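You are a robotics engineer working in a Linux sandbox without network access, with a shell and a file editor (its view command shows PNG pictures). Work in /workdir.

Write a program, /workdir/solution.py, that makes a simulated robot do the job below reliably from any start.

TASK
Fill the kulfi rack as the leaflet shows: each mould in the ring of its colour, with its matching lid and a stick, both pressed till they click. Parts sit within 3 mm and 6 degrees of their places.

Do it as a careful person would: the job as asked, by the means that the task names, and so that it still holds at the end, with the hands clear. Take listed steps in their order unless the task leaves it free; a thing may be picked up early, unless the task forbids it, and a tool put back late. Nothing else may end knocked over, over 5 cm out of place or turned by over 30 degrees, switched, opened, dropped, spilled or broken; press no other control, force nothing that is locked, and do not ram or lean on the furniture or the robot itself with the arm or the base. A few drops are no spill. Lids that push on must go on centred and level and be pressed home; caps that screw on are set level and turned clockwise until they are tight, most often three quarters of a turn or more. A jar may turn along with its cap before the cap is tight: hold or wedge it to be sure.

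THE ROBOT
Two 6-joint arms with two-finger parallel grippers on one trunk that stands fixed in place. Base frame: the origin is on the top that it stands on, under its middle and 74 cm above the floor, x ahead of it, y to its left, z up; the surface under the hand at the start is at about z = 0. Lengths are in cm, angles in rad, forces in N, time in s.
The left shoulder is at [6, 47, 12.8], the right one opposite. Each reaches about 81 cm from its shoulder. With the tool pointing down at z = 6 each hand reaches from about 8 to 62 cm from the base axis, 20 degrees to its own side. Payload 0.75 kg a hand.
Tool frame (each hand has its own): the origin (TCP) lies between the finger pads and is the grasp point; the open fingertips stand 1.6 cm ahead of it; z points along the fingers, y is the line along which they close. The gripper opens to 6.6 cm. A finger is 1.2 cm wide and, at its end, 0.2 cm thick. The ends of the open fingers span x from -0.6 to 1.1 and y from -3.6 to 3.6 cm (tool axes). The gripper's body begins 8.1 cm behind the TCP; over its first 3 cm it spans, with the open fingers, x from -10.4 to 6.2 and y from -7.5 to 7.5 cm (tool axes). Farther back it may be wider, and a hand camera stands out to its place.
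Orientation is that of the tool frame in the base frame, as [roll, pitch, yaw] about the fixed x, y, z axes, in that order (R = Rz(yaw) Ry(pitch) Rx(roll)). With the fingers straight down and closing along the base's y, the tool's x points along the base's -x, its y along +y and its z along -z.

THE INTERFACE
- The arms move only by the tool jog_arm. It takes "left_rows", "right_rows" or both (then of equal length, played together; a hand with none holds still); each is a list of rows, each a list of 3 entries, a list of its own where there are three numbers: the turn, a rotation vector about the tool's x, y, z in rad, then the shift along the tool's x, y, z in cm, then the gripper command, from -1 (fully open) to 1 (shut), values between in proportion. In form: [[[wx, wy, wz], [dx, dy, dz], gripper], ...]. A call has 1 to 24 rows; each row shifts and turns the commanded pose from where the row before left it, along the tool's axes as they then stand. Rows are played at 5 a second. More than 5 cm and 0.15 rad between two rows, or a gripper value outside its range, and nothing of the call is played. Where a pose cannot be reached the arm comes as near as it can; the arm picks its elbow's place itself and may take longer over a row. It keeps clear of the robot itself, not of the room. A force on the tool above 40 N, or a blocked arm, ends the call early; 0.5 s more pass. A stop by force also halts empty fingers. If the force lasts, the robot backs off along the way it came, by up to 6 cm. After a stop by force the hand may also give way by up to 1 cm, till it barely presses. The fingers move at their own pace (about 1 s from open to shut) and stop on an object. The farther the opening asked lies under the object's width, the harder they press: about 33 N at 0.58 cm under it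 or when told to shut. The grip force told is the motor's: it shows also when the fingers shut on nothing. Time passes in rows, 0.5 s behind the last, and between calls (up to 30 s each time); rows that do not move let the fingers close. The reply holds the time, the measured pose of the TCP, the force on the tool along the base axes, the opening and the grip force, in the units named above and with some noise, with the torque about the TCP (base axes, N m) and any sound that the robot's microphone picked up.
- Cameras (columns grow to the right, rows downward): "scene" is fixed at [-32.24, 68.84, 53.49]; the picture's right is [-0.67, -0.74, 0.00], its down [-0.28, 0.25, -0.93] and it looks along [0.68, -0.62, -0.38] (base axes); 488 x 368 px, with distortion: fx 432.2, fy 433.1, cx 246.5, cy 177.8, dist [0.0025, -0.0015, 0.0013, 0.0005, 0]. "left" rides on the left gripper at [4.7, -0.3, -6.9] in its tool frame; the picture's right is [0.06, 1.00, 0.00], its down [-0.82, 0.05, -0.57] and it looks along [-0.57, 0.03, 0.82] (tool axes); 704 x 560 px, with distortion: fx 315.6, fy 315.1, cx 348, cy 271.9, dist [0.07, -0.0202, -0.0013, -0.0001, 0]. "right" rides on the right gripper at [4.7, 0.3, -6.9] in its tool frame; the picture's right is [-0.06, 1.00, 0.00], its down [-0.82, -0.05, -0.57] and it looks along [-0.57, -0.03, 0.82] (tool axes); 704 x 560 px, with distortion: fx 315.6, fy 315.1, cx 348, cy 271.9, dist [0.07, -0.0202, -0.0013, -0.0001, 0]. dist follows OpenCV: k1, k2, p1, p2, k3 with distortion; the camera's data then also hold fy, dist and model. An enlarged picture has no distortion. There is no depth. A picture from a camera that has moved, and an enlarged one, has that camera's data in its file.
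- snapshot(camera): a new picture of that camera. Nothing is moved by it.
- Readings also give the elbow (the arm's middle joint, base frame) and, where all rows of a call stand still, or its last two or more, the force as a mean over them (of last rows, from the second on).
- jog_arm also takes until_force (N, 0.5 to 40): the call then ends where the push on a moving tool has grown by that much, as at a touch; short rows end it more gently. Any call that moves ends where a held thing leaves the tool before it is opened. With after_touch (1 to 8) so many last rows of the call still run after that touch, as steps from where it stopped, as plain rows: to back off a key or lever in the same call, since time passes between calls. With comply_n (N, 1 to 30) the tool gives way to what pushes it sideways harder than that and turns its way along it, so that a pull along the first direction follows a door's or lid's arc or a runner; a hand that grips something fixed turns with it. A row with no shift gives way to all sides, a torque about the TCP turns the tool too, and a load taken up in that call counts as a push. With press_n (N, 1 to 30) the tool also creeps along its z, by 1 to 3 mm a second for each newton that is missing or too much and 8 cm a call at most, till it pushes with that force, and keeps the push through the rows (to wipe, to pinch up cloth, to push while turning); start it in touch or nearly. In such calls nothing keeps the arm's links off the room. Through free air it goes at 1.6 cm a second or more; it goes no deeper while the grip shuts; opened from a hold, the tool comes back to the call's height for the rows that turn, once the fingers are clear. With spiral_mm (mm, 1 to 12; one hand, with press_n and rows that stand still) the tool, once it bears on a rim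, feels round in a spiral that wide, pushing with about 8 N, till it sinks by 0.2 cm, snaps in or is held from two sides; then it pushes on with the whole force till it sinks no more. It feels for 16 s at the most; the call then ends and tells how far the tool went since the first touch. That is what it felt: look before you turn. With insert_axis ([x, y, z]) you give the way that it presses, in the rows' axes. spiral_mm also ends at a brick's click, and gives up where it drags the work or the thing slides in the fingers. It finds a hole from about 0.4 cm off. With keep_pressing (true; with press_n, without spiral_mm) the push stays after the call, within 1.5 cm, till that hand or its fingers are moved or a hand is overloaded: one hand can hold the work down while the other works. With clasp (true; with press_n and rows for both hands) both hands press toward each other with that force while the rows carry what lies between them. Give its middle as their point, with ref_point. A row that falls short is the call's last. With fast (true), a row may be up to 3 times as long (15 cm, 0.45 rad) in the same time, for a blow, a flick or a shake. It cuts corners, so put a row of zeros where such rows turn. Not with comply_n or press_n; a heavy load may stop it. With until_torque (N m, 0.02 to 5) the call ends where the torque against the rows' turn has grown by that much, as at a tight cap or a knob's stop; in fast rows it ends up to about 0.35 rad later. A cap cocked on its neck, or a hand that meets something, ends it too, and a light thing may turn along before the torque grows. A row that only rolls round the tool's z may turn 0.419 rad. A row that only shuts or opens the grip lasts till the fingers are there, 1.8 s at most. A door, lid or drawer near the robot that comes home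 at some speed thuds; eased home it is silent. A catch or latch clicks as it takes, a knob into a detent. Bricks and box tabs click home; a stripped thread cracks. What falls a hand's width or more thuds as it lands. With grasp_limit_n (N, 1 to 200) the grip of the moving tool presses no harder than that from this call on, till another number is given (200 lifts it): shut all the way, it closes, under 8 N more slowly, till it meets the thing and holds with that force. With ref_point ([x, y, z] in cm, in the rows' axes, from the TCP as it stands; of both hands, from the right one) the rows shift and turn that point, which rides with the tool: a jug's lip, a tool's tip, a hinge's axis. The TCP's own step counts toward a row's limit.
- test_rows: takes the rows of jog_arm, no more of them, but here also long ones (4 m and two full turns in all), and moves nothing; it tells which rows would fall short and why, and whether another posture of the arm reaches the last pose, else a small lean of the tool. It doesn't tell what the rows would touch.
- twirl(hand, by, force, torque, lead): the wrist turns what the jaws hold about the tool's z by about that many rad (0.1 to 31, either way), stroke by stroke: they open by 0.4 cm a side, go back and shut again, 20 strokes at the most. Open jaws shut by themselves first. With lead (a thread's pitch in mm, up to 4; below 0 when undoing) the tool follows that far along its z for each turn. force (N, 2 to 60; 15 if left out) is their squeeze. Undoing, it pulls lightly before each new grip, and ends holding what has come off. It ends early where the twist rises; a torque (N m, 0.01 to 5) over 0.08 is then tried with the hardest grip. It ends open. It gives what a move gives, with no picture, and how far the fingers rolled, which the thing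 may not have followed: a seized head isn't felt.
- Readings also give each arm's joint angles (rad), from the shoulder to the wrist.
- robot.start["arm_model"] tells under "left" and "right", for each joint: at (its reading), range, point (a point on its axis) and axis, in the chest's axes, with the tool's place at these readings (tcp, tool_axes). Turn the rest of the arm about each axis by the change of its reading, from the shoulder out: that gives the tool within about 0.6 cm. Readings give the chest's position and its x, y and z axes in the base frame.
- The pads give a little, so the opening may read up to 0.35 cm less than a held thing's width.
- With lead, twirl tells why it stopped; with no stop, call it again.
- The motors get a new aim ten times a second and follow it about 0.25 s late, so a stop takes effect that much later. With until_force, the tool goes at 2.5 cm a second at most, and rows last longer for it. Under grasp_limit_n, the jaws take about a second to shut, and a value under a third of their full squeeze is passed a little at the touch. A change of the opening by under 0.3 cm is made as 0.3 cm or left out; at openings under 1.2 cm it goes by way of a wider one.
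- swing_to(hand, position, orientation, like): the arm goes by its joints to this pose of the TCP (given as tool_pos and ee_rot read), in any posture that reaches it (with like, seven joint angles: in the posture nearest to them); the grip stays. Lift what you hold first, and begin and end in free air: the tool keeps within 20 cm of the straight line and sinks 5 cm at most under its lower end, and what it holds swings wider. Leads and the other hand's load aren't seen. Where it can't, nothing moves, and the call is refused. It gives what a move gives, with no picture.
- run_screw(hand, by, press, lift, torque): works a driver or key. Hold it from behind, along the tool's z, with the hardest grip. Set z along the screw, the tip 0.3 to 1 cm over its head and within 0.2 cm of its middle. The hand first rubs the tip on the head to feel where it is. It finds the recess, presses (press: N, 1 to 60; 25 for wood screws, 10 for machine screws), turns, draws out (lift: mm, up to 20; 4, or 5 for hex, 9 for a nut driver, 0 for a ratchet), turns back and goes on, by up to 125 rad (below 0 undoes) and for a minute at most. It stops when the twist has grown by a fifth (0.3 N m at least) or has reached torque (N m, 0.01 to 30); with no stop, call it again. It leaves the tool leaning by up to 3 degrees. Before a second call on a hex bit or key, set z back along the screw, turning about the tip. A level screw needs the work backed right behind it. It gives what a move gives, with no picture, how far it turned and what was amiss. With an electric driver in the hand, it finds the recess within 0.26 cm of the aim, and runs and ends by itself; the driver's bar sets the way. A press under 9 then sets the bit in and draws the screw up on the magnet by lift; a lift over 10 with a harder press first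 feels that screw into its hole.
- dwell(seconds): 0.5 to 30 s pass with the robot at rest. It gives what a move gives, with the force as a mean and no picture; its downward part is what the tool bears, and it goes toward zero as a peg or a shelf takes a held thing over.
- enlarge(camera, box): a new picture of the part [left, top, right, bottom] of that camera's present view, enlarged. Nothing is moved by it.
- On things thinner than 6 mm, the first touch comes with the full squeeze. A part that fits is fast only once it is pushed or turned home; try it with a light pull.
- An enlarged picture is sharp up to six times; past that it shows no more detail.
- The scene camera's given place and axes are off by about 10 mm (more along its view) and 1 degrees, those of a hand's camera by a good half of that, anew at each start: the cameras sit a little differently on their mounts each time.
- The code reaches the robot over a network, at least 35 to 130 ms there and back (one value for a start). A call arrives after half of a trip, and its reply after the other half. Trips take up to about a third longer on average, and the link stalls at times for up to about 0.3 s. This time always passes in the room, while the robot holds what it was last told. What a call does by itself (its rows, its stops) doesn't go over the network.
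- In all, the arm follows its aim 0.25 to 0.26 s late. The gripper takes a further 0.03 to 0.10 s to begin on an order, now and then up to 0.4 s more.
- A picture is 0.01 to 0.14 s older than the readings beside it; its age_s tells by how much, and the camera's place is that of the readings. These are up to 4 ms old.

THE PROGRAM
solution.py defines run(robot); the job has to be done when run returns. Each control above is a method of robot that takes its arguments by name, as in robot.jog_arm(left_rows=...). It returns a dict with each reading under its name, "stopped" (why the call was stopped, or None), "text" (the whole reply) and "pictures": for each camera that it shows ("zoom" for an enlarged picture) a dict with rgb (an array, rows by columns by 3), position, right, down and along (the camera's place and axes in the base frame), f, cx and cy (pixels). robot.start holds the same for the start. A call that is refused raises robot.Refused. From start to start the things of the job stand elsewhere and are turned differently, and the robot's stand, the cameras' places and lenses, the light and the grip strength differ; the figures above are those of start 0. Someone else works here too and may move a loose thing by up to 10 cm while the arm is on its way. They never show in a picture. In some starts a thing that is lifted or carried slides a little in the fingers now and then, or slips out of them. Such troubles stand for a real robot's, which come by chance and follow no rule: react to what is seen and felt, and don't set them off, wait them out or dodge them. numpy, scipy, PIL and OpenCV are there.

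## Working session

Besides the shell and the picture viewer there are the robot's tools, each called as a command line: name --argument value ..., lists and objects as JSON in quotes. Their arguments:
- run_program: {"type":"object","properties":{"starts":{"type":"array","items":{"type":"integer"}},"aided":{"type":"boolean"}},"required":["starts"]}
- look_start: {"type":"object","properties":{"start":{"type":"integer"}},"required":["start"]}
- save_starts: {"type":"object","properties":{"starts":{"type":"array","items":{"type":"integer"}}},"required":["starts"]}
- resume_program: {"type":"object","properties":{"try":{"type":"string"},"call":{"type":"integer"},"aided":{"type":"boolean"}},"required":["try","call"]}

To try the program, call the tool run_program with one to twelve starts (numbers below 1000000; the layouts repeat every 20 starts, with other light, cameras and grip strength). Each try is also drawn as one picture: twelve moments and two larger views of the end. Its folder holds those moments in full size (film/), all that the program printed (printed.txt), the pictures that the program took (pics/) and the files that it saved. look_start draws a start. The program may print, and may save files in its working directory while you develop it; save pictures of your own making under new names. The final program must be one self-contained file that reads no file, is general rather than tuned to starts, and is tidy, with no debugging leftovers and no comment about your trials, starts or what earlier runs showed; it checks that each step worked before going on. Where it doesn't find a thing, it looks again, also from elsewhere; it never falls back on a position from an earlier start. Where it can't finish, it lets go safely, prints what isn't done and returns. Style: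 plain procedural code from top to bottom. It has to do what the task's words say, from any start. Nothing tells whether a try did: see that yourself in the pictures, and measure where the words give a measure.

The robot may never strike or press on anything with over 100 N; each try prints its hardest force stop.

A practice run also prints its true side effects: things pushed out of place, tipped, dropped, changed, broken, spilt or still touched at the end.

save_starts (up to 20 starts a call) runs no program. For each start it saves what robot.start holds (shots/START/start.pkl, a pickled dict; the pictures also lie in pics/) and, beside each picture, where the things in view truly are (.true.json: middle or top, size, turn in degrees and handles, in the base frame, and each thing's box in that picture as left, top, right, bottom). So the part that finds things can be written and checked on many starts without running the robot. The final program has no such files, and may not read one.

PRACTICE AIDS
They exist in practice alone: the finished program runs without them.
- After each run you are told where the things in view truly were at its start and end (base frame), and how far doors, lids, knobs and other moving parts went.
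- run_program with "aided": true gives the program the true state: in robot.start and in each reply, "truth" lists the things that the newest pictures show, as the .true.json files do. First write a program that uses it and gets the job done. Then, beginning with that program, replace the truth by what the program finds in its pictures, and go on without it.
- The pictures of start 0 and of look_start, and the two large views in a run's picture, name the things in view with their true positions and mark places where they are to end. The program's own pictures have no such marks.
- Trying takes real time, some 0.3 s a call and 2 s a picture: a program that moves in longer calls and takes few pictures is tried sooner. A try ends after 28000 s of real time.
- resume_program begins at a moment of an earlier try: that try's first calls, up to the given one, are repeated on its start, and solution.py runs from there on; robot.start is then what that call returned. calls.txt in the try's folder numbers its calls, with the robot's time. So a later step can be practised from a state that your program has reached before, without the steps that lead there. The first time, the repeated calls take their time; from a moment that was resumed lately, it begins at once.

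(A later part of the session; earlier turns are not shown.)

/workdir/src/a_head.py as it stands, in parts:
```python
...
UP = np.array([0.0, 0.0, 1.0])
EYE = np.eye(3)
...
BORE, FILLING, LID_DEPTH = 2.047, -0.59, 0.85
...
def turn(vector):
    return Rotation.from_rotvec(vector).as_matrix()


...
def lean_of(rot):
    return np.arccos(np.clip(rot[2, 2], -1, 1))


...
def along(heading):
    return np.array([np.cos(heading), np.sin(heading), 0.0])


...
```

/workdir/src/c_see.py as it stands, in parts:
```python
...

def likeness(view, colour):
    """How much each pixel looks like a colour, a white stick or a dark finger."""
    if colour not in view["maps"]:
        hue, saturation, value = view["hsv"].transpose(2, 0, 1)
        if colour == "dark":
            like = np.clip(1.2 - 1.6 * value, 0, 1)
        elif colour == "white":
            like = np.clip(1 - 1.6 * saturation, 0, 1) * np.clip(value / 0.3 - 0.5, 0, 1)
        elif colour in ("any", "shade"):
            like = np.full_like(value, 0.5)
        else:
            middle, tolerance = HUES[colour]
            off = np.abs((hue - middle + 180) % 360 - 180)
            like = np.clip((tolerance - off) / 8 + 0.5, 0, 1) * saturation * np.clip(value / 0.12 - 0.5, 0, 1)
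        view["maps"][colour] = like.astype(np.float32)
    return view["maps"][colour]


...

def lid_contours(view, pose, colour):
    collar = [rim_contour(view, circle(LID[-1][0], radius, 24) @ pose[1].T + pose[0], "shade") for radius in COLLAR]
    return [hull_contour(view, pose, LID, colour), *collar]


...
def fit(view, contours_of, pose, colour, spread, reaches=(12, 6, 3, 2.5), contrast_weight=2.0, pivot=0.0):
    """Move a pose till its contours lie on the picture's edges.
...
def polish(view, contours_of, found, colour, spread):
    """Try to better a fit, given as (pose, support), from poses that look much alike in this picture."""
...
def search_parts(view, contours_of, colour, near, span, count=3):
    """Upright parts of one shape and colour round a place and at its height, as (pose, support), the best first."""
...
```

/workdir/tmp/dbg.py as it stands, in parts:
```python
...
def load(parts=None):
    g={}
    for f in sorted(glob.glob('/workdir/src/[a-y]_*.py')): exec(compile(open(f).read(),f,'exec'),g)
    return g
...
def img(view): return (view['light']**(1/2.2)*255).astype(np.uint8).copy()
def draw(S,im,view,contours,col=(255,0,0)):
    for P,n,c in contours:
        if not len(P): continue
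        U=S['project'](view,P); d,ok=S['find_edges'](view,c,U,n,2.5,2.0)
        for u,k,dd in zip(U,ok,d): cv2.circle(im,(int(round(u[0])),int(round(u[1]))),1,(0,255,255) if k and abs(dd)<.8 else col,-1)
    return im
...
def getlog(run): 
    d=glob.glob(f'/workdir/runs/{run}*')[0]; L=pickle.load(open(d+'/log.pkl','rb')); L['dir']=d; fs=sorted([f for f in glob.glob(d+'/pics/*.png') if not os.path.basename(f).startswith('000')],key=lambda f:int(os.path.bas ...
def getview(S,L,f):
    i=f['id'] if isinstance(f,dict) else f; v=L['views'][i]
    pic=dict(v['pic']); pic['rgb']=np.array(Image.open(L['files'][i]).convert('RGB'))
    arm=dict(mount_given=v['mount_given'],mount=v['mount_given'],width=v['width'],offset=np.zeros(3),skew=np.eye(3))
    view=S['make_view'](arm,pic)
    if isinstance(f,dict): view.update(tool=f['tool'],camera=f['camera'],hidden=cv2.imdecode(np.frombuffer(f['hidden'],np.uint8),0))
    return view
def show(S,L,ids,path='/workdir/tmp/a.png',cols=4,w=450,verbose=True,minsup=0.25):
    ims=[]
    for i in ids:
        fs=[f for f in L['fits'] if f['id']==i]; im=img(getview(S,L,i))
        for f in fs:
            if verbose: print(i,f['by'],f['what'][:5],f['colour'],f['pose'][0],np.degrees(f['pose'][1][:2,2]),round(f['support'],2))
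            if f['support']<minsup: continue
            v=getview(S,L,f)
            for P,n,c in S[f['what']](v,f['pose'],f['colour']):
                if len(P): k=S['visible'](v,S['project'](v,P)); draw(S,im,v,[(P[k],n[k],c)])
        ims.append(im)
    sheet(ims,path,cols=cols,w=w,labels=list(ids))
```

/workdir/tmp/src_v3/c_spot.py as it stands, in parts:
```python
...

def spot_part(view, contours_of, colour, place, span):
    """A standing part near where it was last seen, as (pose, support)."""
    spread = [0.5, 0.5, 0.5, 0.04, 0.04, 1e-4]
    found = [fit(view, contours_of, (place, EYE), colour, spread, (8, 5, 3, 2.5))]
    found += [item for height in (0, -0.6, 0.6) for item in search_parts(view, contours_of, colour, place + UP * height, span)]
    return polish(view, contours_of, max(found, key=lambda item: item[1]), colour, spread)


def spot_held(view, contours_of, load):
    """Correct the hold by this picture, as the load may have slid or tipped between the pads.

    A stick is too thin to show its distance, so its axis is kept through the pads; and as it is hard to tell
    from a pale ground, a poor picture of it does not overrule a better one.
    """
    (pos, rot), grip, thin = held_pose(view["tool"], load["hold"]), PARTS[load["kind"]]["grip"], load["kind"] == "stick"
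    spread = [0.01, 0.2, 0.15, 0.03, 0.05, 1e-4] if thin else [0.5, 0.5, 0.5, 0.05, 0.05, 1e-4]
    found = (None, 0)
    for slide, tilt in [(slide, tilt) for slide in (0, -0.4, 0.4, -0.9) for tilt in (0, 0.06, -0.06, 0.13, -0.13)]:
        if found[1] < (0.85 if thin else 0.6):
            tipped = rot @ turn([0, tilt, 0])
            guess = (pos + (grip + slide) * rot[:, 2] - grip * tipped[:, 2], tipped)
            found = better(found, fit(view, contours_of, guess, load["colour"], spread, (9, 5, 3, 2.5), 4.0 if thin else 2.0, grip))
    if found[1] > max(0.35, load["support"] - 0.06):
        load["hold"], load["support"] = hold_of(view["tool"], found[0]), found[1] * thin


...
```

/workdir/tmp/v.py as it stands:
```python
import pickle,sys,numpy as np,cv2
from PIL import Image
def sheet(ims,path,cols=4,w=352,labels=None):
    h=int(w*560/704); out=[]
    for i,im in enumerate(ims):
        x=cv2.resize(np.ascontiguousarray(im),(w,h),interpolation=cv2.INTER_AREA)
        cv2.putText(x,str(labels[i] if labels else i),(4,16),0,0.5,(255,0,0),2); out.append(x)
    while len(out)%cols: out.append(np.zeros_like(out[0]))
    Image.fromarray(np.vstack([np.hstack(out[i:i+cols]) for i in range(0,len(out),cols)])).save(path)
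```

```bash
cd /workdir; python3 tmp/n.py 022_start104 712 760 | cut -c1-200 | head -52; echo; python3 tmp/n.py 022_start107 730 770 | cut -c1-200 | head -44
```

```text
712 l 4 [40.45  2.78 17.15] [ 0. -0. -5.] 2.98   ['step_to', 'withdraw'] RESULT press stick orange True True
713 l 1 [40.33  3.09 20.26] [-8. 10. -4.] 3.38   ['travel', 'rise']
714 l 3 [32.37  2.32 21.24] [  6. -11.   4.] 3.38   ['travel', 'go_to']
715 snap ['inspect', 'press_in'] rack_c[37.98  6.26  5.3 ][1. 0.]:0.50 covere[34.06 -1.04  9.4 ][ 1. -0.]:0.69 stick_[34.19 -1.2  10.83][ 0. -0.]:0.93 stick_[34.19 -1.21 10.82][ 0. -0.]:0.93
716 l 7 [34.18 -1.13 17.31] [-4.  8. -3.] 3.38   ['step_to', 'settle']
717 l 1 [34.18 -1.34 17.35] [-7. 12. -5.] 3.38   ['step_to', 'settle']
718 snap ['press_stick', 'press_in'] stick_[34.17 -1.2  10.96][0. 0.]:0.84 stick_[34.2  -1.23 10.86][0. 0.]:0.86
719 l 4 [34.23 -1.42 14.73] [ 1. -2.  4.] 3.38   ['step_to', 'settle']
720 snap ['press_stick', 'press_in'] stick_[34.11 -1.09 11.18][0. 0.]:0.67 stick_[34.55 -1.63  9.86][ 4. -4.]:0.68
721 l 3 [34.59 -1.71 12.65] [-0. -2.  5.] 3.38   ['step_to', 'settle']
722 l 2 [34.57 -1.9  12.63] [ 4. -7. 11.] 1.52   ['set_fingers', 'press_stick']
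723 l 1 [34.59 -1.87 12.63] [-1.  2. 10.] 1.52   ['press_home', 'press_stick']
724 l 1 [34.59 -1.86 12.63] [ 0. -1. 12.] 1.52   ['press_home', 'press_stick']
725 l 1 [34.59 -1.85 12.62] [ 0. -4. 17.] 1.52   ['press_home', 'press_stick']
726 l 1 [34.56 -1.79 12.61] [-3.  4. 18.] 1.52   ['press_home', 'press_stick']
727 l 1 [34.53 -1.77 12.6 ] [-3.  4. 22.] 1.52   ['press_home', 'press_stick']
728 l 1 [34.54 -1.78 12.6 ] [-6. 11. 25.] 1.52   ['press_home', 'press_stick']
729 l 1 [34.55 -1.8  12.6 ] [-3.  4. 31.] 1.52   ['press_home', 'press_stick']
730 l 1 [34.55 -1.8  12.6 ] [-7. 12. 31.] 1.52   ['press_home', 'press_stick']
731 l 1 [34.55 -1.81 12.61] [-9. 16. 34.] 1.52   ['press_home', 'press_stick']
732 l 2 [34.57 -1.87 12.63] [-4.  5.  5.] 1.52   ['press_home', 'press_stick']
733 l 2 [35.05 -1.61 12.66] [1. 1. 5.] 3.04   ['set_fingers', 'press_stick']
734 l 4 [34.3  -0.47 14.79] [ 2. -2. -5.] 3.04   ['step_to', 'withdraw'] RESULT press stick pink True False
735 l 2 [34.25 -0.24 20.25] [-7. 11. -4.] 3.44   ['travel', 'rise']
736 l 2 [32.52  2.57 21.3 ] [  7. -11.   4.] 3.44   ['travel', 'go_to']
737 snap ['inspect', 'press_in'] rack_c[38.03  6.26  5.25][ 1. -0.]:0.48 covere[34.1  -1.05  9.34][ 1. -0.]:0.69 stick_[34.24 -1.26 10.73][ 1. -0.]:0.92 stick_[34.24 -1.27 10.71][ 1. -0.]:0.93
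738 l 7 [34.34 -1.32 17.29] [-4.  6. -2.] 3.44   ['step_to', 'settle']
739 snap ['press_stick', 'press_in'] stick_[34.16 -1.21 10.96][0. 1.]:0.86 stick_[34.16 -1.21 10.97][0. 1.]:0.86
740 l 3 [34.06 -1.52 15.1 ] [ 1. -2.  2.] 3.44   ['step_to', 'settle']
741 l 1 [34.32 -1.28 14.51] [ 2. -4.  3.] 3.44   ['step_to', 'settle']
742 l 1 [34.3  -1.14 14.7 ] [-5.  8. -3.] 3.44   ['step_to', 'settle']
743 l 1 [34.3  -1.33 15.01] [-4.  8. -4.] 3.44   ['step_to', 'settle']
744 snap ['press_stick', 'press_in'] stick_[34.18 -1.16 11.06][0. 0.]:0.65 stick_[34.12 -1.08 11.24][-0.  1.]:0.73
745 l 1 [34.13 -1.17 13.78] [  7. -12.   2.] 3.44   ['step_to', 'settle']
746 l 2 [34.05 -1.22 13.8 ] [  7. -13.   2.] 1.08   ['set_fingers', 'press_stick']
747 l 1 [34.05 -1.21 13.8 ] [ 4. -7.  1.] 1.08   ['press_home', 'press_stick']
748 l 1 [34.05 -1.22 13.81] [ 3. -3.  1.] 1.08   ['press_home', 'press_stick']
749 l 1 [34.01 -1.13 13.79] [ 5. -9.  9.] 1.08   ['press_home', 'press_stick']
750 l 1 [33.96 -1.02 13.79] [-4.  7.  5.] 1.08   ['press_home', 'press_stick']
751 l 1 [34.05 -1.14 13.76] [-3.  7. 10.] 1.08   ['press_home', 'press_stick']
752 l 1 [34.09 -1.15 13.68] [-1.  4. 14.] 1.08  snap ['press_home', 'press_stick']
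753 l 2 [34.04 -1.22 13.69] [  7. -12.   0.] 1.08   ['press_home', 'press_stick']
754 l 2 [33.98 -1.16 13.76] [ 1. -2. -3.] 2.98   ['set_fingers', 'press_stick']
755 l 4 [33.45 -0.19 17.95] [ 0. -1. -3.] 2.98   ['step_to', 'withdraw'] RESULT press stick pink True True
756 l 1 [33.32  0.15 20.16] [-6. 11. -4.] 3.38   ['travel', 'rise']
757 l 4 [40.51 11.75 21.06] [  9. -10.   3.] 3.38   ['travel', 'go_to']
758 snap ['inspect', 'press_in'] rack_c[37.93  6.12  5.49][ 0. -0.]:0.56 covere[41.64  9.55  9.49][ 1. -0.]:0.69 stick_[41.72  9.45 10.97][ 0. -0.]:0.93 stick_[41.68  9.49 11.11][0. 0.]:0.94
759 l 6 [41.63  9.59 17.95] [-5.  5. -2.] 3.38   ['step_to', 'settle']
760 l 1 [41.81  9.39 17.46] [-8.  8. -3.] 3.38   ['step_to', 'settle']

730 l 1 [29.84 11.32 17.26] [ 1. -0.  2.] 3.37   ['step_to', 'settle']
731 l 1 [29.68 11.36 17.16] [ 0. -1.  1.] 3.37   ['step_to', 'settle']
732 snap ['press_stick', 'press_in'] stick_[29.34 11.89 11.23][ 0. -1.]:0.86 stick_[29.36 11.87 11.11][ 1. -1.]:0.88
733 l 3 [29.56 11.49 15.21] [ 0. -1.  3.] 3.37   ['step_to', 'settle']
734 snap ['press_stick', 'press_in'] stick_[29.43 11.77 10.85][ 2. -1.]:0.81 stick_[29.44 11.75 10.77][ 2. -2.]:0.83
735 l 2 [29.63 11.37 13.37] [-0. -1.  4.] 3.37   ['step_to', 'settle']
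736 l 2 [29.6  11.46 13.1 ] [-2.  1.  1.] 1.53   ['set_fingers', 'press_stick']
737 l 1 [29.6  11.46 13.09] [-1. -1.  4.] 1.53   ['press_home', 'press_stick']
738 l 1 [29.6  11.46 13.09] [ 0. -0.  5.] 1.53   ['press_home', 'press_stick']
739 l 1 [29.59 11.46 13.08] [-1.  0. 10.] 1.53   ['press_home', 'press_stick']
740 l 1 [29.6  11.44 13.07] [ 1. -0. 16.] 1.53   ['press_home', 'press_stick']
741 l 1 [29.58 11.46 13.06] [-2.  1. 19.] 1.53   ['press_home', 'press_stick']
742 l 1 [29.57 11.46 13.06] [-0. -0. 23.] 1.53   ['press_home', 'press_stick']
743 l 1 [29.58 11.45 13.05] [ 1. -4. 31.] 1.53   ['press_home', 'press_stick']
744 l 1 [29.57 11.45 13.03] [-1. -0. 32.] 1.53   ['press_home', 'press_stick']
745 l 1 [29.56 11.47 13.03] [-4.  2. 33.] 1.53   ['press_home', 'press_stick']
746 l 1 [29.55 11.48 13.02] [-2.  0. 38.] 1.53   ['press_home', 'press_stick']
747 l 2 [29.55 11.51 13.08] [-2.  3.  3.] 1.53   ['press_home', 'press_stick']
748 l 2 [29.83 11.65 13.09] [-0.  1.  2.] 3.03   ['set_fingers', 'press_stick']
749 l 4 [29.74 11.67 16.35] [ 0. -1. -4.] 3.03   ['step_to', 'withdraw'] RESULT press stick yellow True False
750 l 1 [29.67 11.8  20.09] [-3.  5. -4.] 3.43   ['travel', 'rise']
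751 l 1 [27.83 14.04 22.18] [ 5. -6.  2.] 3.43   ['travel', 'go_to']
752 snap ['inspect', 'press_in'] rack_c[25.94 11.47  5.54][-0.  1.]:0.59 covere[29.31 11.98  9.59][0. 1.]:0.65 stick_[29.43 11.85 10.9 ][ 0. -0.]:0.94 stick_[29.49 11.79 10.67][ 1. -1.]:0.95
753 l 7 [29.42 11.6  17.32] [-2.  1.  2.] 3.43   ['step_to', 'settle']
754 l 1 [29.68 11.52 17.24] [-4.  6. -3.] 3.43   ['step_to', 'settle']
755 snap ['press_stick', 'press_in'] stick_[29.4  11.91 11.14][ 0. -0.]:0.77 stick_[29.36 11.96 11.38][-0. -0.]:0.83
756 l 3 [29.67 11.55 15.31] [1. 0. 3.] 3.43   ['step_to', 'settle']
757 l 1 [29.59 11.65 15.27] [0. 1. 1.] 3.43   ['step_to', 'settle']
758 snap ['press_stick', 'press_in'] stick_[29.38 11.9  11.22][ 0. -1.]:0.72 stick_[29.34 11.94 11.38][-0. -0.]:0.81
759 l 2 [29.54 11.6  14.  ] [ 0. -1.  4.] 3.43   ['step_to', 'settle']
760 l 2 [29.49 11.67 13.93] [-0.  0.  3.] 1.07   ['set_fingers', 'press_stick']
761 l 1 [29.49 11.62 13.8 ] [ 1. -1.  8.] 1.07  snap ['press_home', 'press_stick']
762 l 1 [29.49 11.61 13.8 ] [ 1. -0.  5.] 1.07   ['press_home', 'press_stick']
763 l 2 [29.49 11.61 13.8 ] [ 0. -1.  2.] 2.96   ['set_fingers', 'press_stick']
764 l 4 [29.56 11.52 17.76] [ 0. -1. -4.] 2.96   ['step_to', 'withdraw'] RESULT press stick yellow True True
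765 l 1 [29.47 11.7  20.05] [-4.  6. -3.] 3.37   ['travel', 'rise']
766 l 3 [21.2 17.1 22.2] [ 3. -6.  3.] 3.37   ['travel', 'go_to']
767 snap ['inspect', 'press_in'] rack_c[25.86 11.44  5.52][-0.  0.]:0.56 covere[22.04 14.73  9.55][ 0. -0.]:0.71 stick_[22.13 14.61 11.  ][ 0. -0.]:0.97 stick_[22.16 14.56 10.82][ 1. -1.]:0.98
768 l 7 [22.11 14.33 17.49] [ 1. -2.  3.] 3.37   ['step_to', 'settle']
769 l 1 [22.25 14.09 17.36] [-2.  5. -1.] 3.37   ['step_to', 'settle']
770 l 1 [22.32 14.08 17.43] [-3.  6. -3.] 3.37   ['step_to', 'settle']
```

```bash
cd /workdir; cat > tmp/t40.py <<'E'
import sys; sys.path.insert(0,'/workdir/tmp')
from dbg import *
S=load(); S['note']=lambda *a:None; L=getlog('022_start105')
ims=[]
for i in (212,214,216):
    f=[f for f in L['fits'] if f['id']==i and f['by']=='spot_held'][0]
    v=getview(S,L,f); pos,rot=f['start']
    best=None
    for slide in (0,0.4,0.9,1.3):
        p,s=S['fit'](v,S['lid_contours'],(pos+slide*rot[:,2],rot),'blue',[.5,.5,.5,.05,.05,1e-4],(9,5,3,2.5),2.0,.85)
        print(i,slide,p[0],np.degrees(p[1][:2,2]),round(s,2))
        if best is None or s>best[1]: best=(p,s)
    im=img(v); draw(S,im,v,S['lid_contours'](v,best[0],'blue')); ims.append(cv2.resize(im[120:320,220:470],None,fx=3,fy=3))
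    if i==212: ims.append(cv2.resize((np.repeat(S['likeness'](v,'blue')[120:320,220:470,None],3,2)*255).astype(np.uint8),None,fx=3,fy=3))
for i in (225,228):
    f=[f for f in L['fits'] if f['id']==i][-1]; v=getview(S,L,f); ims.append(cv2.resize(img(v)[60:260,220:470],None,fx=3,fy=3))
sheet(ims,'/workdir/tmp/a.png',cols=3,w=600,labels=list(range(len(ims))))
E
python3 tmp/t40.py
```

```text
212 0 [34.57  4.37 14.12] [1.48 0.85] 0.17
212 0.4 [34.85  4.57 14.47] [-0.08  2.37] 0.16
212 0.9 [34.77  5.18 14.48] [0.37 3.68] 0.35
212 1.3 [34.45  5.13 14.73] [ 2.87 -0.31] 0.61
214 0 [36.72 10.56 13.85] [ 0.55 -2.46] 0.23
214 0.4 [36.8  10.58 14.11] [1.21 0.27] 0.18
214 0.9 [36.6  10.42 14.7 ] [2.77 4.39] 0.38
214 1.3 [36.87 10.66 14.86] [1.63 1.14] 0.11
216 0 [38.47 13.34 12.24] [ 1.18 -2.52] 0.2
216 0.4 [38.33 13.29 12.74] [ 0.22 -1.22] 0.18
216 0.9 [38.31 13.55 12.89] [3.79 0.19] 0.24
216 1.3 [38.38 13.36 13.43] [ 1.51 -1.14] 0.09
```

View /workdir/tmp/a.png

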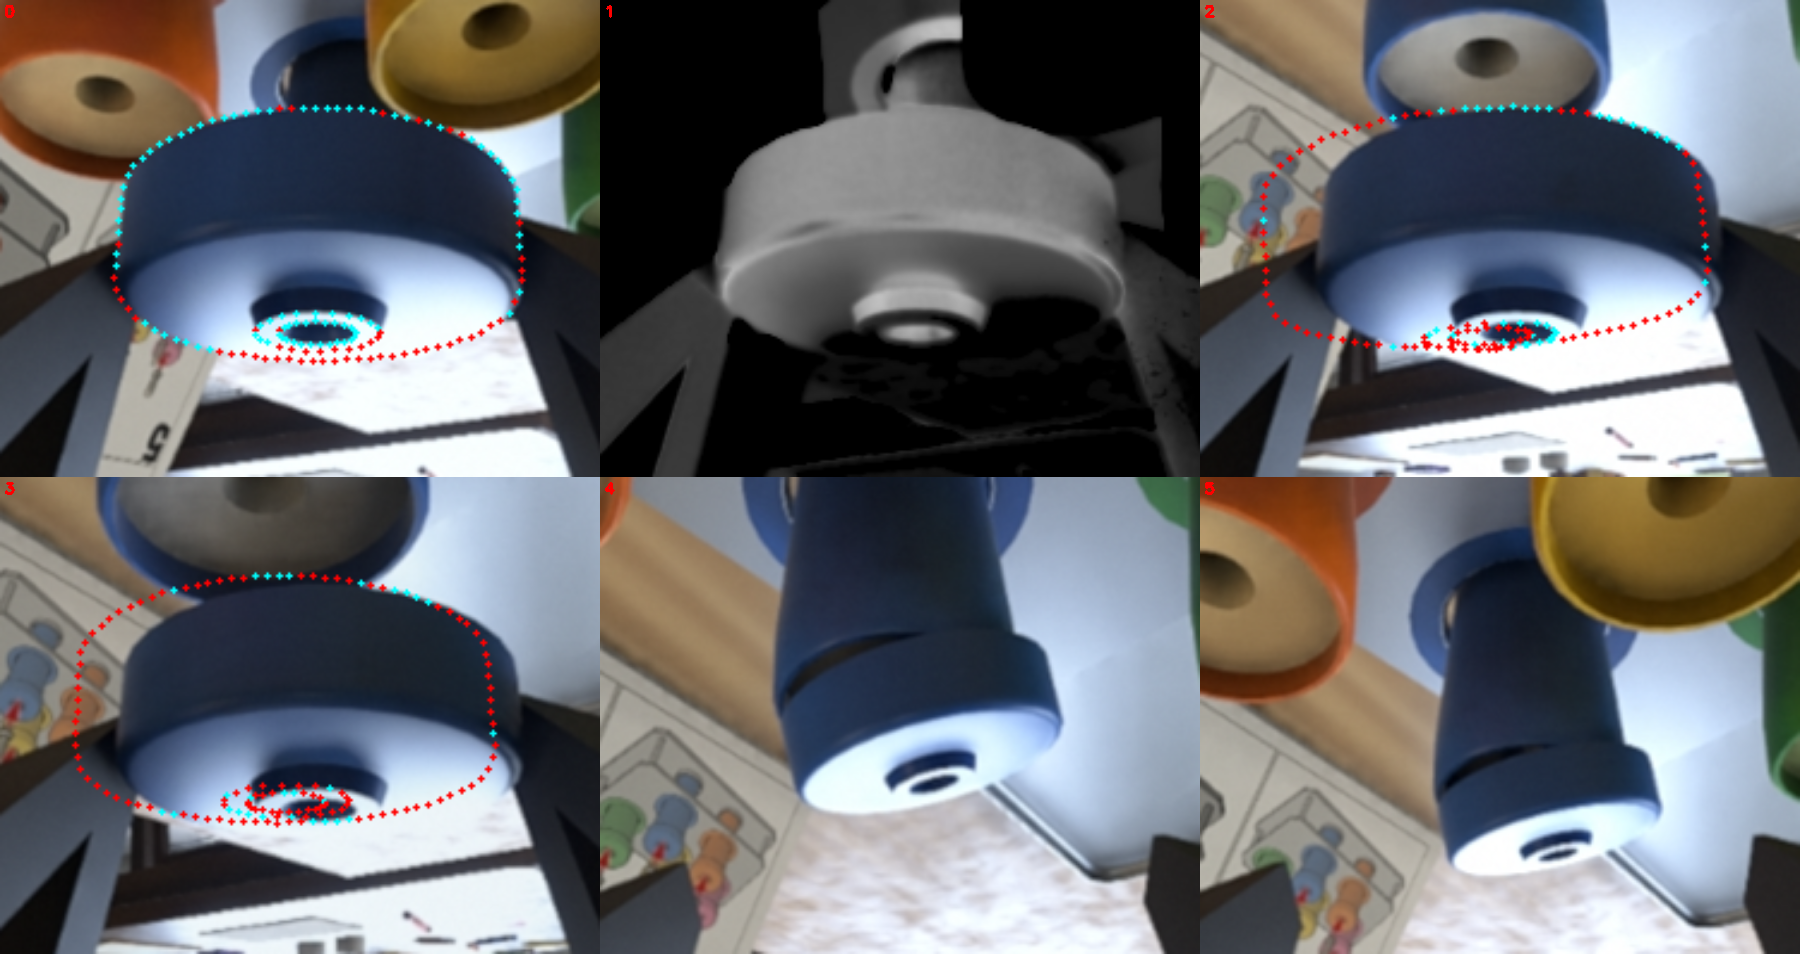

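```bash
cd /workdir; cat > tmp/dist.py <<'E'
import sys; sys.path.insert(0,'/workdir/tmp')
from dbg import *
for pre in sys.argv[1:]:
  for d in sorted(glob.glob(f'/workdir/runs/{pre}*')):
    try: L=pickle.load(open(d+'/log.pkl','rb'))
    except Exception: continue
    last={}; out=[]; wid={'left':6.6,'right':6.6}; pos={}; grips=[]
    for n,name,k,r,w in L['calls']:
        for s in wid:
            if s+'_gripper_width' in r:
                x=r[s+'_gripper_width']; pos[s]=np.array(r[s+'_tool_pos'])
                if x<0.6 and wid[s]>=0.6: out.append(f"{n}:{s[0]} EMPTY was {wid[s]} z{pos[s][2]:.0f} {w[1].split(':')[0]}/{w[2].split(':')[0]}")
                wid[s]=x
        if r.get('heard') and 'snap' not in str(r['heard']): out.append(f"{n}:heard {r['heard']}")
        T=r.get('truth') or []; T=T['things'] if isinstance(T,dict) else T
        for t in T:
            nm=t['name']; c=np.array(t['centre'])
            if 'stick' in nm and 'block' not in nm and 'stand' not in nm:
                if t.get('tilt',0)>25: out.append(f"{n}:stick tilt {t['tilt']} {c}")
                continue
            rest={'mould':5.3,'lid':1.2}.get(nm.split()[-1])
            if nm in last:
                c0=last[nm]
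                if np.linalg.norm(c-c0)>0.8 and abs(c[2]-c0[2])<0.6 and (rest is None or c[2]<rest+0.35): out.append(f"{n}:{nm} moved {c0}->{c}")
            last[nm]=c
    print(os.path.basename(d),len(L['calls']),*out[:7],sep='\n    ')
E
python3 tmp/dist.py 019 020 021 022 | cut -c1-150 | head -120
```

```text
019_start102
    897
    626:stick tilt 109 [32.5  8.   9.3]
    627:stick tilt 137 [32.2  7.4  9.1]
    628:stick tilt 137 [32.2  7.4  9.1]
    629:stick tilt 137 [32.2  7.4  9.1]
    630:stick tilt 137 [32.2  7.4  9.1]
    631:stick tilt 137 [32.2  7.4  9.1]
    632:stick tilt 137 [32.2  7.4  9.1]
019_start103
    777
    510:heard thud
    510:stick tilt 93 [29.1 30.2  1.3]
    511:stick tilt 93 [29.1 30.2  1.3]
    512:stick tilt 93 [29.1 30.2  1.3]
    513:stick tilt 93 [29.1 30.2  1.3]
    514:stick tilt 93 [29.1 30.2  1.3]
    515:stick tilt 93 [29.1 30.2  1.3]
019_start104
    740
    526:heard thud
    526:stick tilt 93 [51.9 22.6  0.9]
    527:stick tilt 93 [51.9 22.6  0.9]
    528:stick tilt 93 [51.9 22.6  0.9]
    529:stick tilt 93 [51.9 22.6  0.9]
    530:stick tilt 93 [51.9 22.6  0.9]
    531:stick tilt 93 [51.9 22.6  0.9]
019_start105
    741
    190:l EMPTY was 4.37 z15 step_to/take
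    652:l EMPTY was 3.42 z14 set_fingers/press_stick
019_start106
    742
    601:stick tilt 108 [39.1 19.7  3. ]
    602:stick tilt 93 [39.9 20.3  0.9]
    603:stick tilt 93 [39.9 20.3  0.9]
    604:stick tilt 93 [39.9 20.3  0.9]
    605:stick tilt 93 [39.9 20.3  0.9]
    606:stick tilt 93 [39.9 20.3  0.9]
    607:stick tilt 93 [39.9 20.3  0.9]
019_start107
    747
019_start110
    753
    160:l EMPTY was 4.43 z15 step_to/take
    176:l EMPTY was 4.42 z15 step_to/take
    286:yellow mould lid moved [ 23.8 -10.3   1.2]->[ 24.6 -13.9   1.2]
    287:yellow mould lid moved [ 24.6 -13.9   1.2]->[ 25.2 -16.4   1.2]
    288:yellow mould lid moved [ 25.2 -16.4   1.2]->[ 25.4 -17.3   1.2]
    509:stick tilt 114 [34.3 25.6  2.2]
    510:stick tilt 114 [34.3 25.6  2.2]
019_start112
    745
019_start113
    712
    212:pink mould lid moved [ 38.3 -15.5   1.2]->[ 40.  -15.9   1.2]
    213:pink mould lid moved [ 40.  -15.9   1.2]->[ 41.3 -16.1   1.2]
019_start115
    727
    584:stick tilt 95 [48.  -0.4  1.5]
    585:stick tilt 93 [52.  -2.9  0.9]
    586:stick tilt 93 [52.  -2.9  0.9]
    587:stick tilt 93 [52.  -2.9  0.9]
    588:stick tilt 93 [52.  -2.9  0.9]
    589:stick tilt 93 [52.  -2.9  0.9]
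    590:stick tilt 93 [52.  -2.9  0.9]
019_start116
    781
    231:r EMPTY was 6.6 z3 set_fingers/take
    231:blue mould lid moved [ 32.4 -11.3   1.2]->[ 34.2 -11.9   1.2]
    248:r EMPTY was 6.6 z4 set_fingers/take
    248:blue mould lid moved [ 34.3 -12.    1.2]->[ 35.8 -12.5   1.2]
    259:r EMPTY was 6.6 z4 set_fingers/take
    259:green mould lid moved [ 28.  -17.7   1.2]->[ 28.9 -18.6   1.2]
    273:r EMPTY was 6.57 z4 set_fingers/take
019_start119
    818
    264:r EMPTY was 5.03 z13 step_to/put_in
    661:stick tilt 93 [ 34.3 -20.4   1.3]
    662:stick tilt 93 [ 34.1 -19.6   1.3]
    663:stick tilt 93 [ 34.1 -19.6   1.3]
    664:stick tilt 93 [ 34.1 -19.6   1.3]
    665:stick tilt 93 [ 34.1 -19.6   1.3]
    666:stick tilt 93 [ 34.1 -19.6   1.3]
020_start102
    1121
020_start108
    730
020_start110
    755
020_start119
    754
021_start101
    818
021_start103
    888
021_start108
    780
021_start112
    884
021_start114
    790
021_start117
    692
022_start104
    795
022_start105
    456
    310:kulfi leaflet moved [62.8  6.9 13.3]->[66.2  8.7 13.3]
022_start106
    727
    245:orange mould lid moved [42.5 -9.3  1.2]->[ 43.8 -12.1   1.2]
022_start107
    803
022_start111
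    701
022_start113
    692
022_start115
    719
```

```bash
cd /workdir; python3 tmp/n.py 022_start105 296 316 leaf all | cut -c1-200 | head -40; python3 tmp/n.py 022_start106 236 256 orange all| cut -c1-220 | head -40
```

```text
296 snap ['look_from', 'survey'] lid_co[40.35 21.27  0.38][0. 0.]:0.15
      T []
297 l 3 [44.69 38.03 22.05] [-6.  1. -3.] 5.51   ['travel', 'go_to']
298 dwell
299 snap ['look_from', 'survey'] lid_co[39.78 21.51  0.51][ 0. -0.]:0.16
      T []
300 l 9 [11.1  37.77 22.13] [ 1. -2.  2.] 5.51   ['travel', 'go_to']
301 dwell
302 snap ['look_from', 'survey'] lid_co[18.18 46.96  0.44][-0.  0.]:0.19
      T []
303 l 4 [23.59 42.05 24.78] [-4.  1. -3.] 5.51   ['travel', 'go_to']
304 r 7 [ 20.87 -18.62  21.62] [-1. -4. -3.] 6.16   ['travel', 'go_to']
305 dwell
306 snap ['look_from', 'survey'] stick_[ 25.37 -24.12   4.82][-1.  1.]:0.84
      T []
307 r 10 [57.8  -6.51 20.61] [-8. -9. -2.] 6.61   ['travel', 'go_to']
308 r 5 [52.73 -8.8   9.86] [ 8.  7. -1.] 6.61   ['step_to', 'take']
309 snap ['take', 'put_in'] lid_co[58.28 -5.96  0.37][-1. -0.]:0.11 lid_co[60.81 -3.35 -0.48][-10.  -7.]:0.43
      T [('kul', [62.8, 6.9, 13.3], 0)]
310 r 10 [57.79 -4.7   5.57] [-10.  -8.   6.] 6.61   ['step_to', 'settle']
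311 r 1 [57.88 -4.68  5.09] [-9. -6.  4.] 6.59   ['step_to', 'settle']
312 snap ['take', 'put_in'] lid_co[60.81 -3.35 -0.48][0. 0.]:0.00 lid_co[60.82 -3.31 -0.12][ 0. -0.]:0.03
      T [('kul', [66.5, 8.8, 13.3], 0)]
313 r 6 [58.1  -4.77 18.77] [-1. -1. -3.] 6.61   ['travel', 'rise']
314 r 10 [ 21.31 -17.81  21.5 ] [3. 6. 0.] 6.61   ['travel', 'go_to']
315 dwell
316 snap ['look_from', 'survey'] lid_co[ 30.12 -17.14   1.01][-1.  0.]:0.77
      T []
236 l 1 [23.75 15.5  11.91] [-1.  0.  8.] 5.1   ['step_to', 'lower'] lower lid blue -0.2 [ 0.13 -0.18  0.31]
237 l 2 [23.72 15.59 11.86] [-1.  2. -0.] 6.19   ['set_fingers', 'let_go']
238 l 4 [22.87 17.54 15.96] [ 0. -1. -5.] 6.19   ['step_to', 'withdraw']
239 snap ['put_in', 'fill_rack'] seated[23.69 15.42 10.58][0. 0.]:0.22 cappin[23.86 15.23  9.84][-0. -0.]:0.93 cappin[23.86 15.23  9.84][-0. -0.]:0.93
      T [('orm', [31.1, 12.9, 5.8], 0), ('orl', [42.5, -9.3, 1.2], 0)]
240 l 2 [22.72 17.88 19.28] [-0. -0. -3.] 6.19   ['travel', 'rise']
241 l 10 [23.72 42.07 24.76] [-3.  0. -4.] 6.19   ['travel', 'go_to']
242 r 10 [ 41.75 -10.62  20.51] [-4. -4. -1.] 6.61   ['travel', 'go_to']
243 r 5 [ 38.22 -12.24  11.19] [ 4.  6. -1.] 6.61   ['step_to', 'take']
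244 snap ['take', 'put_in'] lid_co[ 43.12 -10.55   0.18][-1. -0.]:0.90 lid_co[ 43.13 -10.55   0.17][-1. -0.]:0.91
      T [('orm', [31.1, 12.9, 5.8], 0), ('orl', [42.5, -9.3, 1.2], 0)]
245 r 7 [ 41.1  -11.67   5.92] [-4. -4.  1.] 6.61   ['step_to', 'settle']
246 snap ['take', 'put_in'] lid_co[ 42.89 -10.65   0.67][-1. -1.]:0.08 lid_co[ 44.49 -13.3    0.12][-1. -0.]:0.89
      T [('orm', [31.1, 12.9, 5.8], 0), ('orl', [43.8, -12.1, 1.2], 0)]
247 r 5 [ 44.29 -13.45   3.36] [-4. -3.  2.] 6.61   ['step_to', 'settle']
248 snap ['take', 'put_in'] lid_co[ 44.51 -13.13   0.15][-1. -0.]:0.92 lid_co[ 44.51 -13.13   0.15][-1. -0.]:0.92
      T [('orm', [31.1, 12.9, 5.8], 0), ('orl', [43.8, -12.1, 1.2], 0)]
249 r 2 [ 44.43 -13.3    2.1 ] [-0.  0.  4.] 6.61   ['step_to', 'settle']
250 r 1 [ 44.27 -13.22   2.  ] [-1. -2.  4.] 6.61   ['step_to', 'settle']
251 snap ['take', 'put_in'] lid_co[ 44.48 -13.21   0.18][-1. -0.]:0.91 lid_co[ 44.48 -13.21   0.18][-1. -0.]:0.91
      T [('orm', [31.1, 12.9, 5.8], 0), ('orl', [43.8, -12.1, 1.2], 0)]
252 r 1 [ 44.26 -13.22   2.  ] [4. 4. 5.] 6.61   ['step_to', 'settle']
253 r 1 [ 44.26 -13.23   2.  ] [5. 4. 8.] 6.58   ['step_to', 'settle']
254 r 1 [ 44.25 -13.25   2.  ] [2. 2. 6.] 6.58   ['step_to', 'settle']
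255 r 1 [ 44.25 -13.26   2.  ] [7. 7. 6.] 6.58   ['step_to', 'settle']
256 r 2 [ 44.65 -13.86   1.99] [5. 1. 5.] 5.12   ['set_fingers', 'take']
```

```bash
cd /workdir; cat > tmp/t41.py <<'E'
import sys; sys.path.insert(0,'/workdir/tmp')
from dbg import *
S=load()
rows={'mould':[],'lid':[],'stick':[]}; placed={'mould':[],'lid':[],'stick':[]}; surv=[]
for pre in sys.argv[1:]:
  for d in sorted(glob.glob(f'/workdir/runs/{pre}*')):
    L=pickle.load(open(d+'/log.pkl','rb')); C={c[0]:c for c in L['calls']}
    for n,name,k,r,w in L['calls']:
        ws=[x.split(':')[0] for x in w]
        if name=='jog_arm' and ws[1:3]==['set_fingers','take']:
            side='left' if 'left_rows' in k else 'right'
            i=max(j for j in L['views'] if j<n); fs=[f for f in L['fits'] if f['id']==i]; f=max(fs,key=lambda f:f['support'])
            kind=f['what'].split('_')[0]; off=f['tool'][0]-L['views'][i]['read'][0]; rot=f['tool'][1]
            before=np.array(C[n-1][3][side+'_tool_pos'])+off; after=np.array(r[side+'_tool_pos'])+off
            want=S['grasp_pose'](kind,f['pose'][0],rot)[0]; y=rot[:,1]; x=np.cross(y,[0,0,1])
            rows[kind].append((os.path.basename(d)[:3]+d[-3:],n,*[(before-want)@a for a in (x,y,[0,0,1])],*[(after-before)@a for a in (x,y,[0,0,1])],C[n-1][3][side+'_force'][2]))
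        if name=='snapshot' and ws[1:3]==['look_from','survey'] or (name=='snapshot' and 'survey' in ws[:4]):
            for f in L['fits']:
                if f['id']==n and f['support']>0.4: surv.append((os.path.basename(d)[:3]+d[-3:],n,f['what'][:3],f['colour'],f['pose'][0].round(1),round(f['support'],2)))
    for x in L['notes']:
        if x[1]=='placed':
            f=[f for f in L['fits'] if f['id']==x[0] and abs(f['support']-x[4])<1e-9]
            placed[x[2]].append((x[4],np.linalg.norm(x[5][:2]),x[5][2],np.degrees(S['lean_of'](f[-1]['pose'][1])) if f else 0))
for k,v in rows.items():
    a=np.array([x[2:] for x in v]); print(k,len(a),'\n mean',a.mean(0),'\n sd',a.std(0),'\n min',a.min(0),'\n max',a.max(0))
    for x in v:
        if np.linalg.norm(x[2:5])>0.45: print('   ',x[:2],np.array(x[2:]))
for k,v in placed.items():
    a=np.array(v); a=a[a[:,0]>0.5]; print('placed',k,len(a),np.percentile(a,[0,5,50,95,100],axis=0).T)
print([s for s in surv if s[4][0]>50][:12])
for k in ('mou','lid','sti'): print(k,np.percentile([s[5] for s in surv if s[2]==k and s[4][0]<50],[0,5,25,50]))
E
python3 tmp/t41.py 021 022 | cut -c1-900 | head -70
```

```text
mould 70 
 mean [ 0.    0.   -0.06  0.   -0.    0.01 -1.3 ] 
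 sd [0.05 0.04 0.08 0.07 0.05 0.05 1.76] 
 min [-0.1  -0.09 -0.22 -0.2  -0.16 -0.17 -6.  ] 
 max [0.09 0.09 0.15 0.16 0.1  0.17 2.8 ]
lid 72 
 mean [ 0.01  0.   -0.08 -0.01 -0.    0.    1.28] 
 sd [0.06 0.07 0.13 0.09 0.18 0.11 3.2 ] 
 min [-0.1  -0.16 -0.22 -0.39 -0.71 -0.8  -4.9 ] 
 max [ 0.29  0.42  0.82  0.18  0.43  0.33 12.3 ]
    ('022105', 208) [ 0.29  0.42  0.82 -0.39 -0.46 -0.8  12.3 ]
stick 75 
 mean [ 0.01  0.   -0.06  0.    0.    0.01 -1.06] 
 sd [0.05 0.05 0.1  0.08 0.06 0.08 2.23] 
 min [-0.15 -0.09 -0.36 -0.23 -0.13 -0.25 -5.9 ] 
 max [0.09 0.11 0.2  0.19 0.14 0.24 3.2 ]
placed mould 70 [[ 0.75  0.77  0.86  0.92  0.94]
 [ 0.01  0.03  0.08  0.19  0.22]
 [-0.14 -0.09 -0.    0.1   0.17]
 [ 0.24  0.37  1.3   2.25  2.74]]
placed lid 130 [[ 0.61  0.69  0.81  0.91  0.94]
 [ 0.    0.02  0.11  0.2   0.35]
 [-0.35 -0.22 -0.05  0.06  0.14]
 [ 0.09  0.24  0.75  1.58  2.29]]
placed stick 141 [[ 0.68  0.81  0.93  0.98  0.99]
 [ 0.01  0.02  0.09  0.29  0.43]
 [-0.71 -0.39 -0.01  0.27  0.35]
 [ 0.    0.15  0.87  2.87  6.16]]
[('021101', 24, 'lid', 'green', array([62.7, -5. ,  0.4]), np.float64(0.42)), ('022105', 241, 'lid', 'blue', array([58.3, -5.9,  0.7]), np.float64(0.5)), ('022105', 244, 'lid', 'green', array([62.2, -7.7,  0.4]), np.float64(0.53)), ('022105', 256, 'lid', 'pink', array([64.2,  2. ,  0.3]), np.float64(0.53)), ('022105', 256, 'lid', 'green', array([ 64.4, -10.8,   0.4]), np.float64(0.45)), ('022105', 256, 'lid', 'green', array([ 64.5, -10.3,   0.4]), np.float64(0.44)), ('022105', 322, 'lid', 'blue', array([63.3, -4.9,  0.2]), np.float64(0.44)), ('022105', 393, 'lid', 'green', array([69.4, -6.1,  1. ]), np.float64(0.47)), ('022105', 393, 'lid', 'blue', array([63.3, -4.9,  0.1]), np.float64(0.48)), ('022111', 21, 'lid', 'orange', array([56.2, -0.9,  0.4]),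 np.float64(0.55)), ('022115', 24, 'lid', 'green', array([62.9, -5.1,  0.4]), np.float64(0.56)), ('022115', 24, 'lid', 'orange', array([58.
mou [0.44 0.56 0.71 0.76]
lid [0.41 0.42 0.66 0.74]
sti [0.44 0.63 0.68 0.72]
```

```bash
cd /workdir; cat > tmp/t42.py <<'E'
import sys; sys.path.insert(0,'/workdir/tmp')
from dbg import *
S=load(); S['note']=lambda *a:None; L=getlog('022_start105'); globals().update(S)
ims=[]
for i in (225,228,231,234):
    f=[f for f in L['fits'] if f['id']==i and f['by']=='spot_part'][0]
    v=getview(S,L,f); pos=f['start'][0]
    for cf in (lid_contours,capping_contours):
        t=time.time(); res=[]
        for way in np.arange(8)*np.pi/4:
            g=(pos+0.4*UP+0.5*along(way),turn(0.26*along(way+np.pi/2)))
            res.append(fit(v,cf,g,'blue',[.5,.5,.5,.1,.1,1e-4],(10,6,3,2.5)))
        b=max(res,key=lambda x:x[1]); b2=polish(v,cf,b,'blue',[.5,.5,.5,.1,.1,1e-4])
        print(i,cf.__name__,np.round([r[1] for r in res],2),b2[0][0]-pos,np.degrees(b2[0][1][:2,2]),round(b2[1],2),round(time.time()-t,2))
    im=img(v); draw(S,im,v,lid_contours(v,b2[0],'blue')); ims.append(cv2.resize(im[60:260,220:470],None,fx=3,fy=3))
sheet(ims,'/workdir/tmp/a.png',cols=4,w=450,labels=list(range(len(ims))))
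E
python3 tmp/t42.py
```

```text
225 lid_contours [0.12 0.26 0.51 0.59 0.23 0.2  0.09 0.1 ] [-0.05  0.58  0.36] [-2.63 15.23] 0.59 0.1
225 capping_contours [0.11 0.29 0.48 0.46 0.26 0.22 0.1  0.06] [-0.11  0.5   0.35] [ 1.48 19.02] 0.55 0.16
228 lid_contours [0.16 0.43 0.47 0.5  0.19 0.12 0.12 0.12] [-0.02  0.65  0.25] [-1.44 16.84] 0.51 0.1
228 capping_contours [0.14 0.32 0.43 0.47 0.27 0.23 0.14 0.16] [-0.08  0.58  0.25] [ 1.15 14.44] 0.49 0.12
231 lid_contours [0.11 0.41 0.61 0.59 0.24 0.22 0.1  0.1 ] [-0.05  0.59  0.35] [-2.7  15.53] 0.61 0.1
231 capping_contours [0.13 0.44 0.43 0.4  0.3  0.24 0.15 0.14] [-0.16  0.46  0.32] [ 5.25 19.72] 0.45 0.11
234 lid_contours [0.16 0.48 0.49 0.48 0.31 0.14 0.14 0.1 ] [-0.02  0.6   0.13] [-0.2  19.08] 0.5 0.1
234 capping_contours [0.16 0.46 0.42 0.43 0.35 0.19 0.15 0.09] [-0.03  0.48 -0.2 ] [ 2.87 25.8 ] 0.65 0.16
```

```bash
cd /workdir; cp -r src tmp/src_v4; python3 - <<'E'
import re
p='src/c_spot.py'; s=open(p).read()
old=s[s.index('def spot_part('):s.index('def spot_held(')]
new='''def spot_part(view, contours_of, colour, place, span):
    """A standing part near where it was last seen, as (pose, support)."""
    spread = [0.5, 0.5, 0.5, 0.04, 0.04, 1e-4]
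    found = [fit(view, contours_of, (place, EYE), colour, spread, (8, 5, 3, 2.5))]
    found += [item for height in (0, -0.6, 0.6) for item in search_parts(view, contours_of, colour, place + UP * height, span)]
    return polish(view, contours_of, max(found, key=lambda item: item[1]), colour, spread)


def spot_cocked(view, colour, place):
    """A lid that lies askew on a mould, as (pose, support)."""
    guesses = [(place + shift * (along(way) + 0.8 * UP), turn(0.26 * along(way + np.pi / 2))) for way in np.arange(8) * np.pi / 4 for shift in (0, 0.5)]
    return max((fit(view, lid_contours, guess, colour, [0.5, 0.5, 0.5, 0.1, 0.1, 1e-4], (10, 6, 3, 2.5)) for guess in guesses), key=lambda item: item[1])


'''
s=s.replace(old,new); open(p,'w').write(s)
E
cat > tmp/t43.py <<'E'
import sys; sys.path.insert(0,'/workdir/tmp')
from dbg import *
S=load(); S['note']=lambda *a:None; globals().update(S)
out={}
for run in ('022_start105','022_start104','021_start112','021_start103','022_start116'):
    L=getlog(run); seen=0
    for x in L['notes']:
        if x[1]!='placed' or x[2]=='stick': continue
        f=[f for f in L['fits'] if f['id']==x[0] and f['by']=='spot_part'][0]; v=getview(S,L,f); pos=f['start'][0]; c=x[3]
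        if x[2]=='mould':
            p=pos-UP*LID_DEPTH; a=spot_part(v,capping_contours,c,p,0.7); b=spot_cocked(v,c,p)
            out.setdefault('bare',[]).append((a[1],b[1],x[4]))
        else:
            b=spot_cocked(v,c,pos); st=spot_part(v,stick_contours,'any',pos+UP*1.62,0.7)
            s=[f['support'] for f in L['fits'] if f['id']==x[0] and f['by']=='spot_seat'][0]
            out.setdefault('lid',[]).append((x[4],b[1],np.degrees(lean_of(b[0][1])),s,st[1]))
for k,v in out.items(): print(k); print(np.array(v).T)
E
python3 tmp/t43.py
```

```text
bare
[[0.6  0.62 0.59 0.55 0.62 0.53 0.57 0.59 0.57 0.6  0.58 0.37 0.59 0.65 0.2  0.55 0.59 0.3  0.28 0.33 0.41 0.29 0.62 0.25 0.57]
 [0.43 0.37 0.4  0.49 0.39 0.43 0.36 0.5  0.52 0.4  0.45 0.41 0.39 0.67 0.39 0.41 0.46 0.45 0.33 0.46 0.44 0.43 0.56 0.42 0.39]
 [0.85 0.85 0.88 0.84 0.89 0.78 0.78 0.87 0.86 0.89 0.82 0.75 0.81 0.89 0.91 0.81 0.75 0.88 0.79 0.85 0.86 0.78 0.86 0.81 0.76]]
lid
[[ 0.41  0.43  0.33  0.41  0.61  0.85  0.78  0.81  0.82  0.8   0.82  0.82  0.81  0.8   0.84  0.93  0.91  0.74  0.78  0.8   0.79  0.79  0.81  0.79  0.88  0.86  0.85  0.86  0.77  0.83  0.77  0.8
   0.77  0.81  0.64  0.69  0.8   0.78  0.86  0.84  0.74  0.82  0.8   0.8 ]
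 [ 0.59  0.5   0.61  0.58  0.54  0.72  0.65  0.7   0.79  0.84  0.78  0.78  0.76  0.74  0.83  0.9   0.87  0.66  0.66  0.77  0.8   0.75  0.7   0.69  0.84  0.85  0.74  0.89  0.69  0.77  0.75  0.76
   0.59  0.74  0.54  0.6   0.74  0.77  0.83  0.84  0.71  0.86  0.73  0.71]
 [15.65 17.15 16.01 27.01  0.94  0.37  0.86  0.86  1.37  1.44  0.5   1.31  1.05  0.95  1.32  0.92  0.62  1.58  0.94  0.65  1.48  1.37  0.49  1.32  1.28  2.05  1.42  1.17  0.68  0.44  2.29  1.23
   7.69  0.51  0.91  1.46  0.35  0.67  0.43  1.26  1.1   0.67  1.51  1.02]
 [ 0.39  0.4   0.4   0.47  0.26  0.19  0.13  0.16  0.16  0.19  0.18  0.19  0.13  0.12  0.2   0.21  0.3   0.21  0.17  0.21  0.09  0.25  0.11  0.14  0.11  0.09  0.23  0.27  0.16  0.23  0.18  0.18
   0.14  0.16  0.26  0.18  0.18  0.11  0.16  0.18  0.1   0.12  0.17  0.17]
 [ 0.31  0.25  0.38  0.35  0.38  0.35  0.41  0.38  0.43  0.27  0.3   0.41  0.33  0.34  0.48  0.45  0.37  0.27  0.29  0.39  0.3   0.39  0.39  0.46  0.39  0.37  0.39  0.28  0.42  0.39  0.14  0.23
   0.37  0.38  0.38  0.3   0.41  0.41  0.37  0.45  0.44  0.43  0.52  0.37]]
```

```bash
cd /workdir; cat > tmp/t44.py <<'E'
import sys; sys.path.insert(0,'/workdir/tmp')
from dbg import *
S=load(); S['note']=lambda *a:None; globals().update(S)
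out=[]
for run in ('022_start104','022_start107','021_start112','021_start103','022_start116'):
    L=getlog(run); C={c[0]:c for c in L['calls']}
    for i in L['views']:
        if not any(w.startswith('press_stick') for w in C[i][4][:3]): continue
        j=max(f['id'] for f in L['fits'] if f['by']=='spot_seat' and f['id']<i); g=[f for f in L['fits'] if f['by']=='spot_seat' and f['id']==j][0]
        f=max([f for f in L['fits'] if f['id']==i],key=lambda f:f['support']); v=getview(S,L,f)
        p,s=fit(v,covered_contours,g['pose'],g['colour'],[.15,.15,.15,.01,.01,1e-4],(10,6,3,2.5))
        seat=p[0]+p[1][:,2]*1.62
        out.append((s,*(seat-g['pose'][0]-UP*1.62),*(f['pose'][0]-seat)))
a=np.array(out); print(len(a)); print(np.percentile(a[0::2],[0,10,50,90,100],axis=0).T); print(np.percentile(a[1::2],[0,10,50,90,100],axis=0).T)
E
python3 tmp/t44.py
```

```text
52
[[ 0.59  0.63  0.69  0.71  0.73]
 [-0.11 -0.06  0.03  0.08  0.15]
 [-0.15 -0.09 -0.05  0.02  0.11]
 [-0.17 -0.07 -0.01  0.07  0.08]
 [-0.05 -0.03  0.02  0.06  0.11]
 [-0.09 -0.06 -0.04  0.01  0.04]
 [-0.21 -0.12  0.01  0.17  0.23]]
[[ 0.55  0.6   0.65  0.68  0.69]
 [-0.14 -0.07  0.04  0.09  0.17]
 [-0.17 -0.1  -0.04  0.01  0.06]
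 [-0.21 -0.06  0.02  0.09  0.12]
 [-0.03 -0.02  0.02  0.12  0.41]
 [-0.53 -0.12 -0.03  0.02  0.03]
 [-1.17 -0.41  0.02  0.2   0.25]]
```

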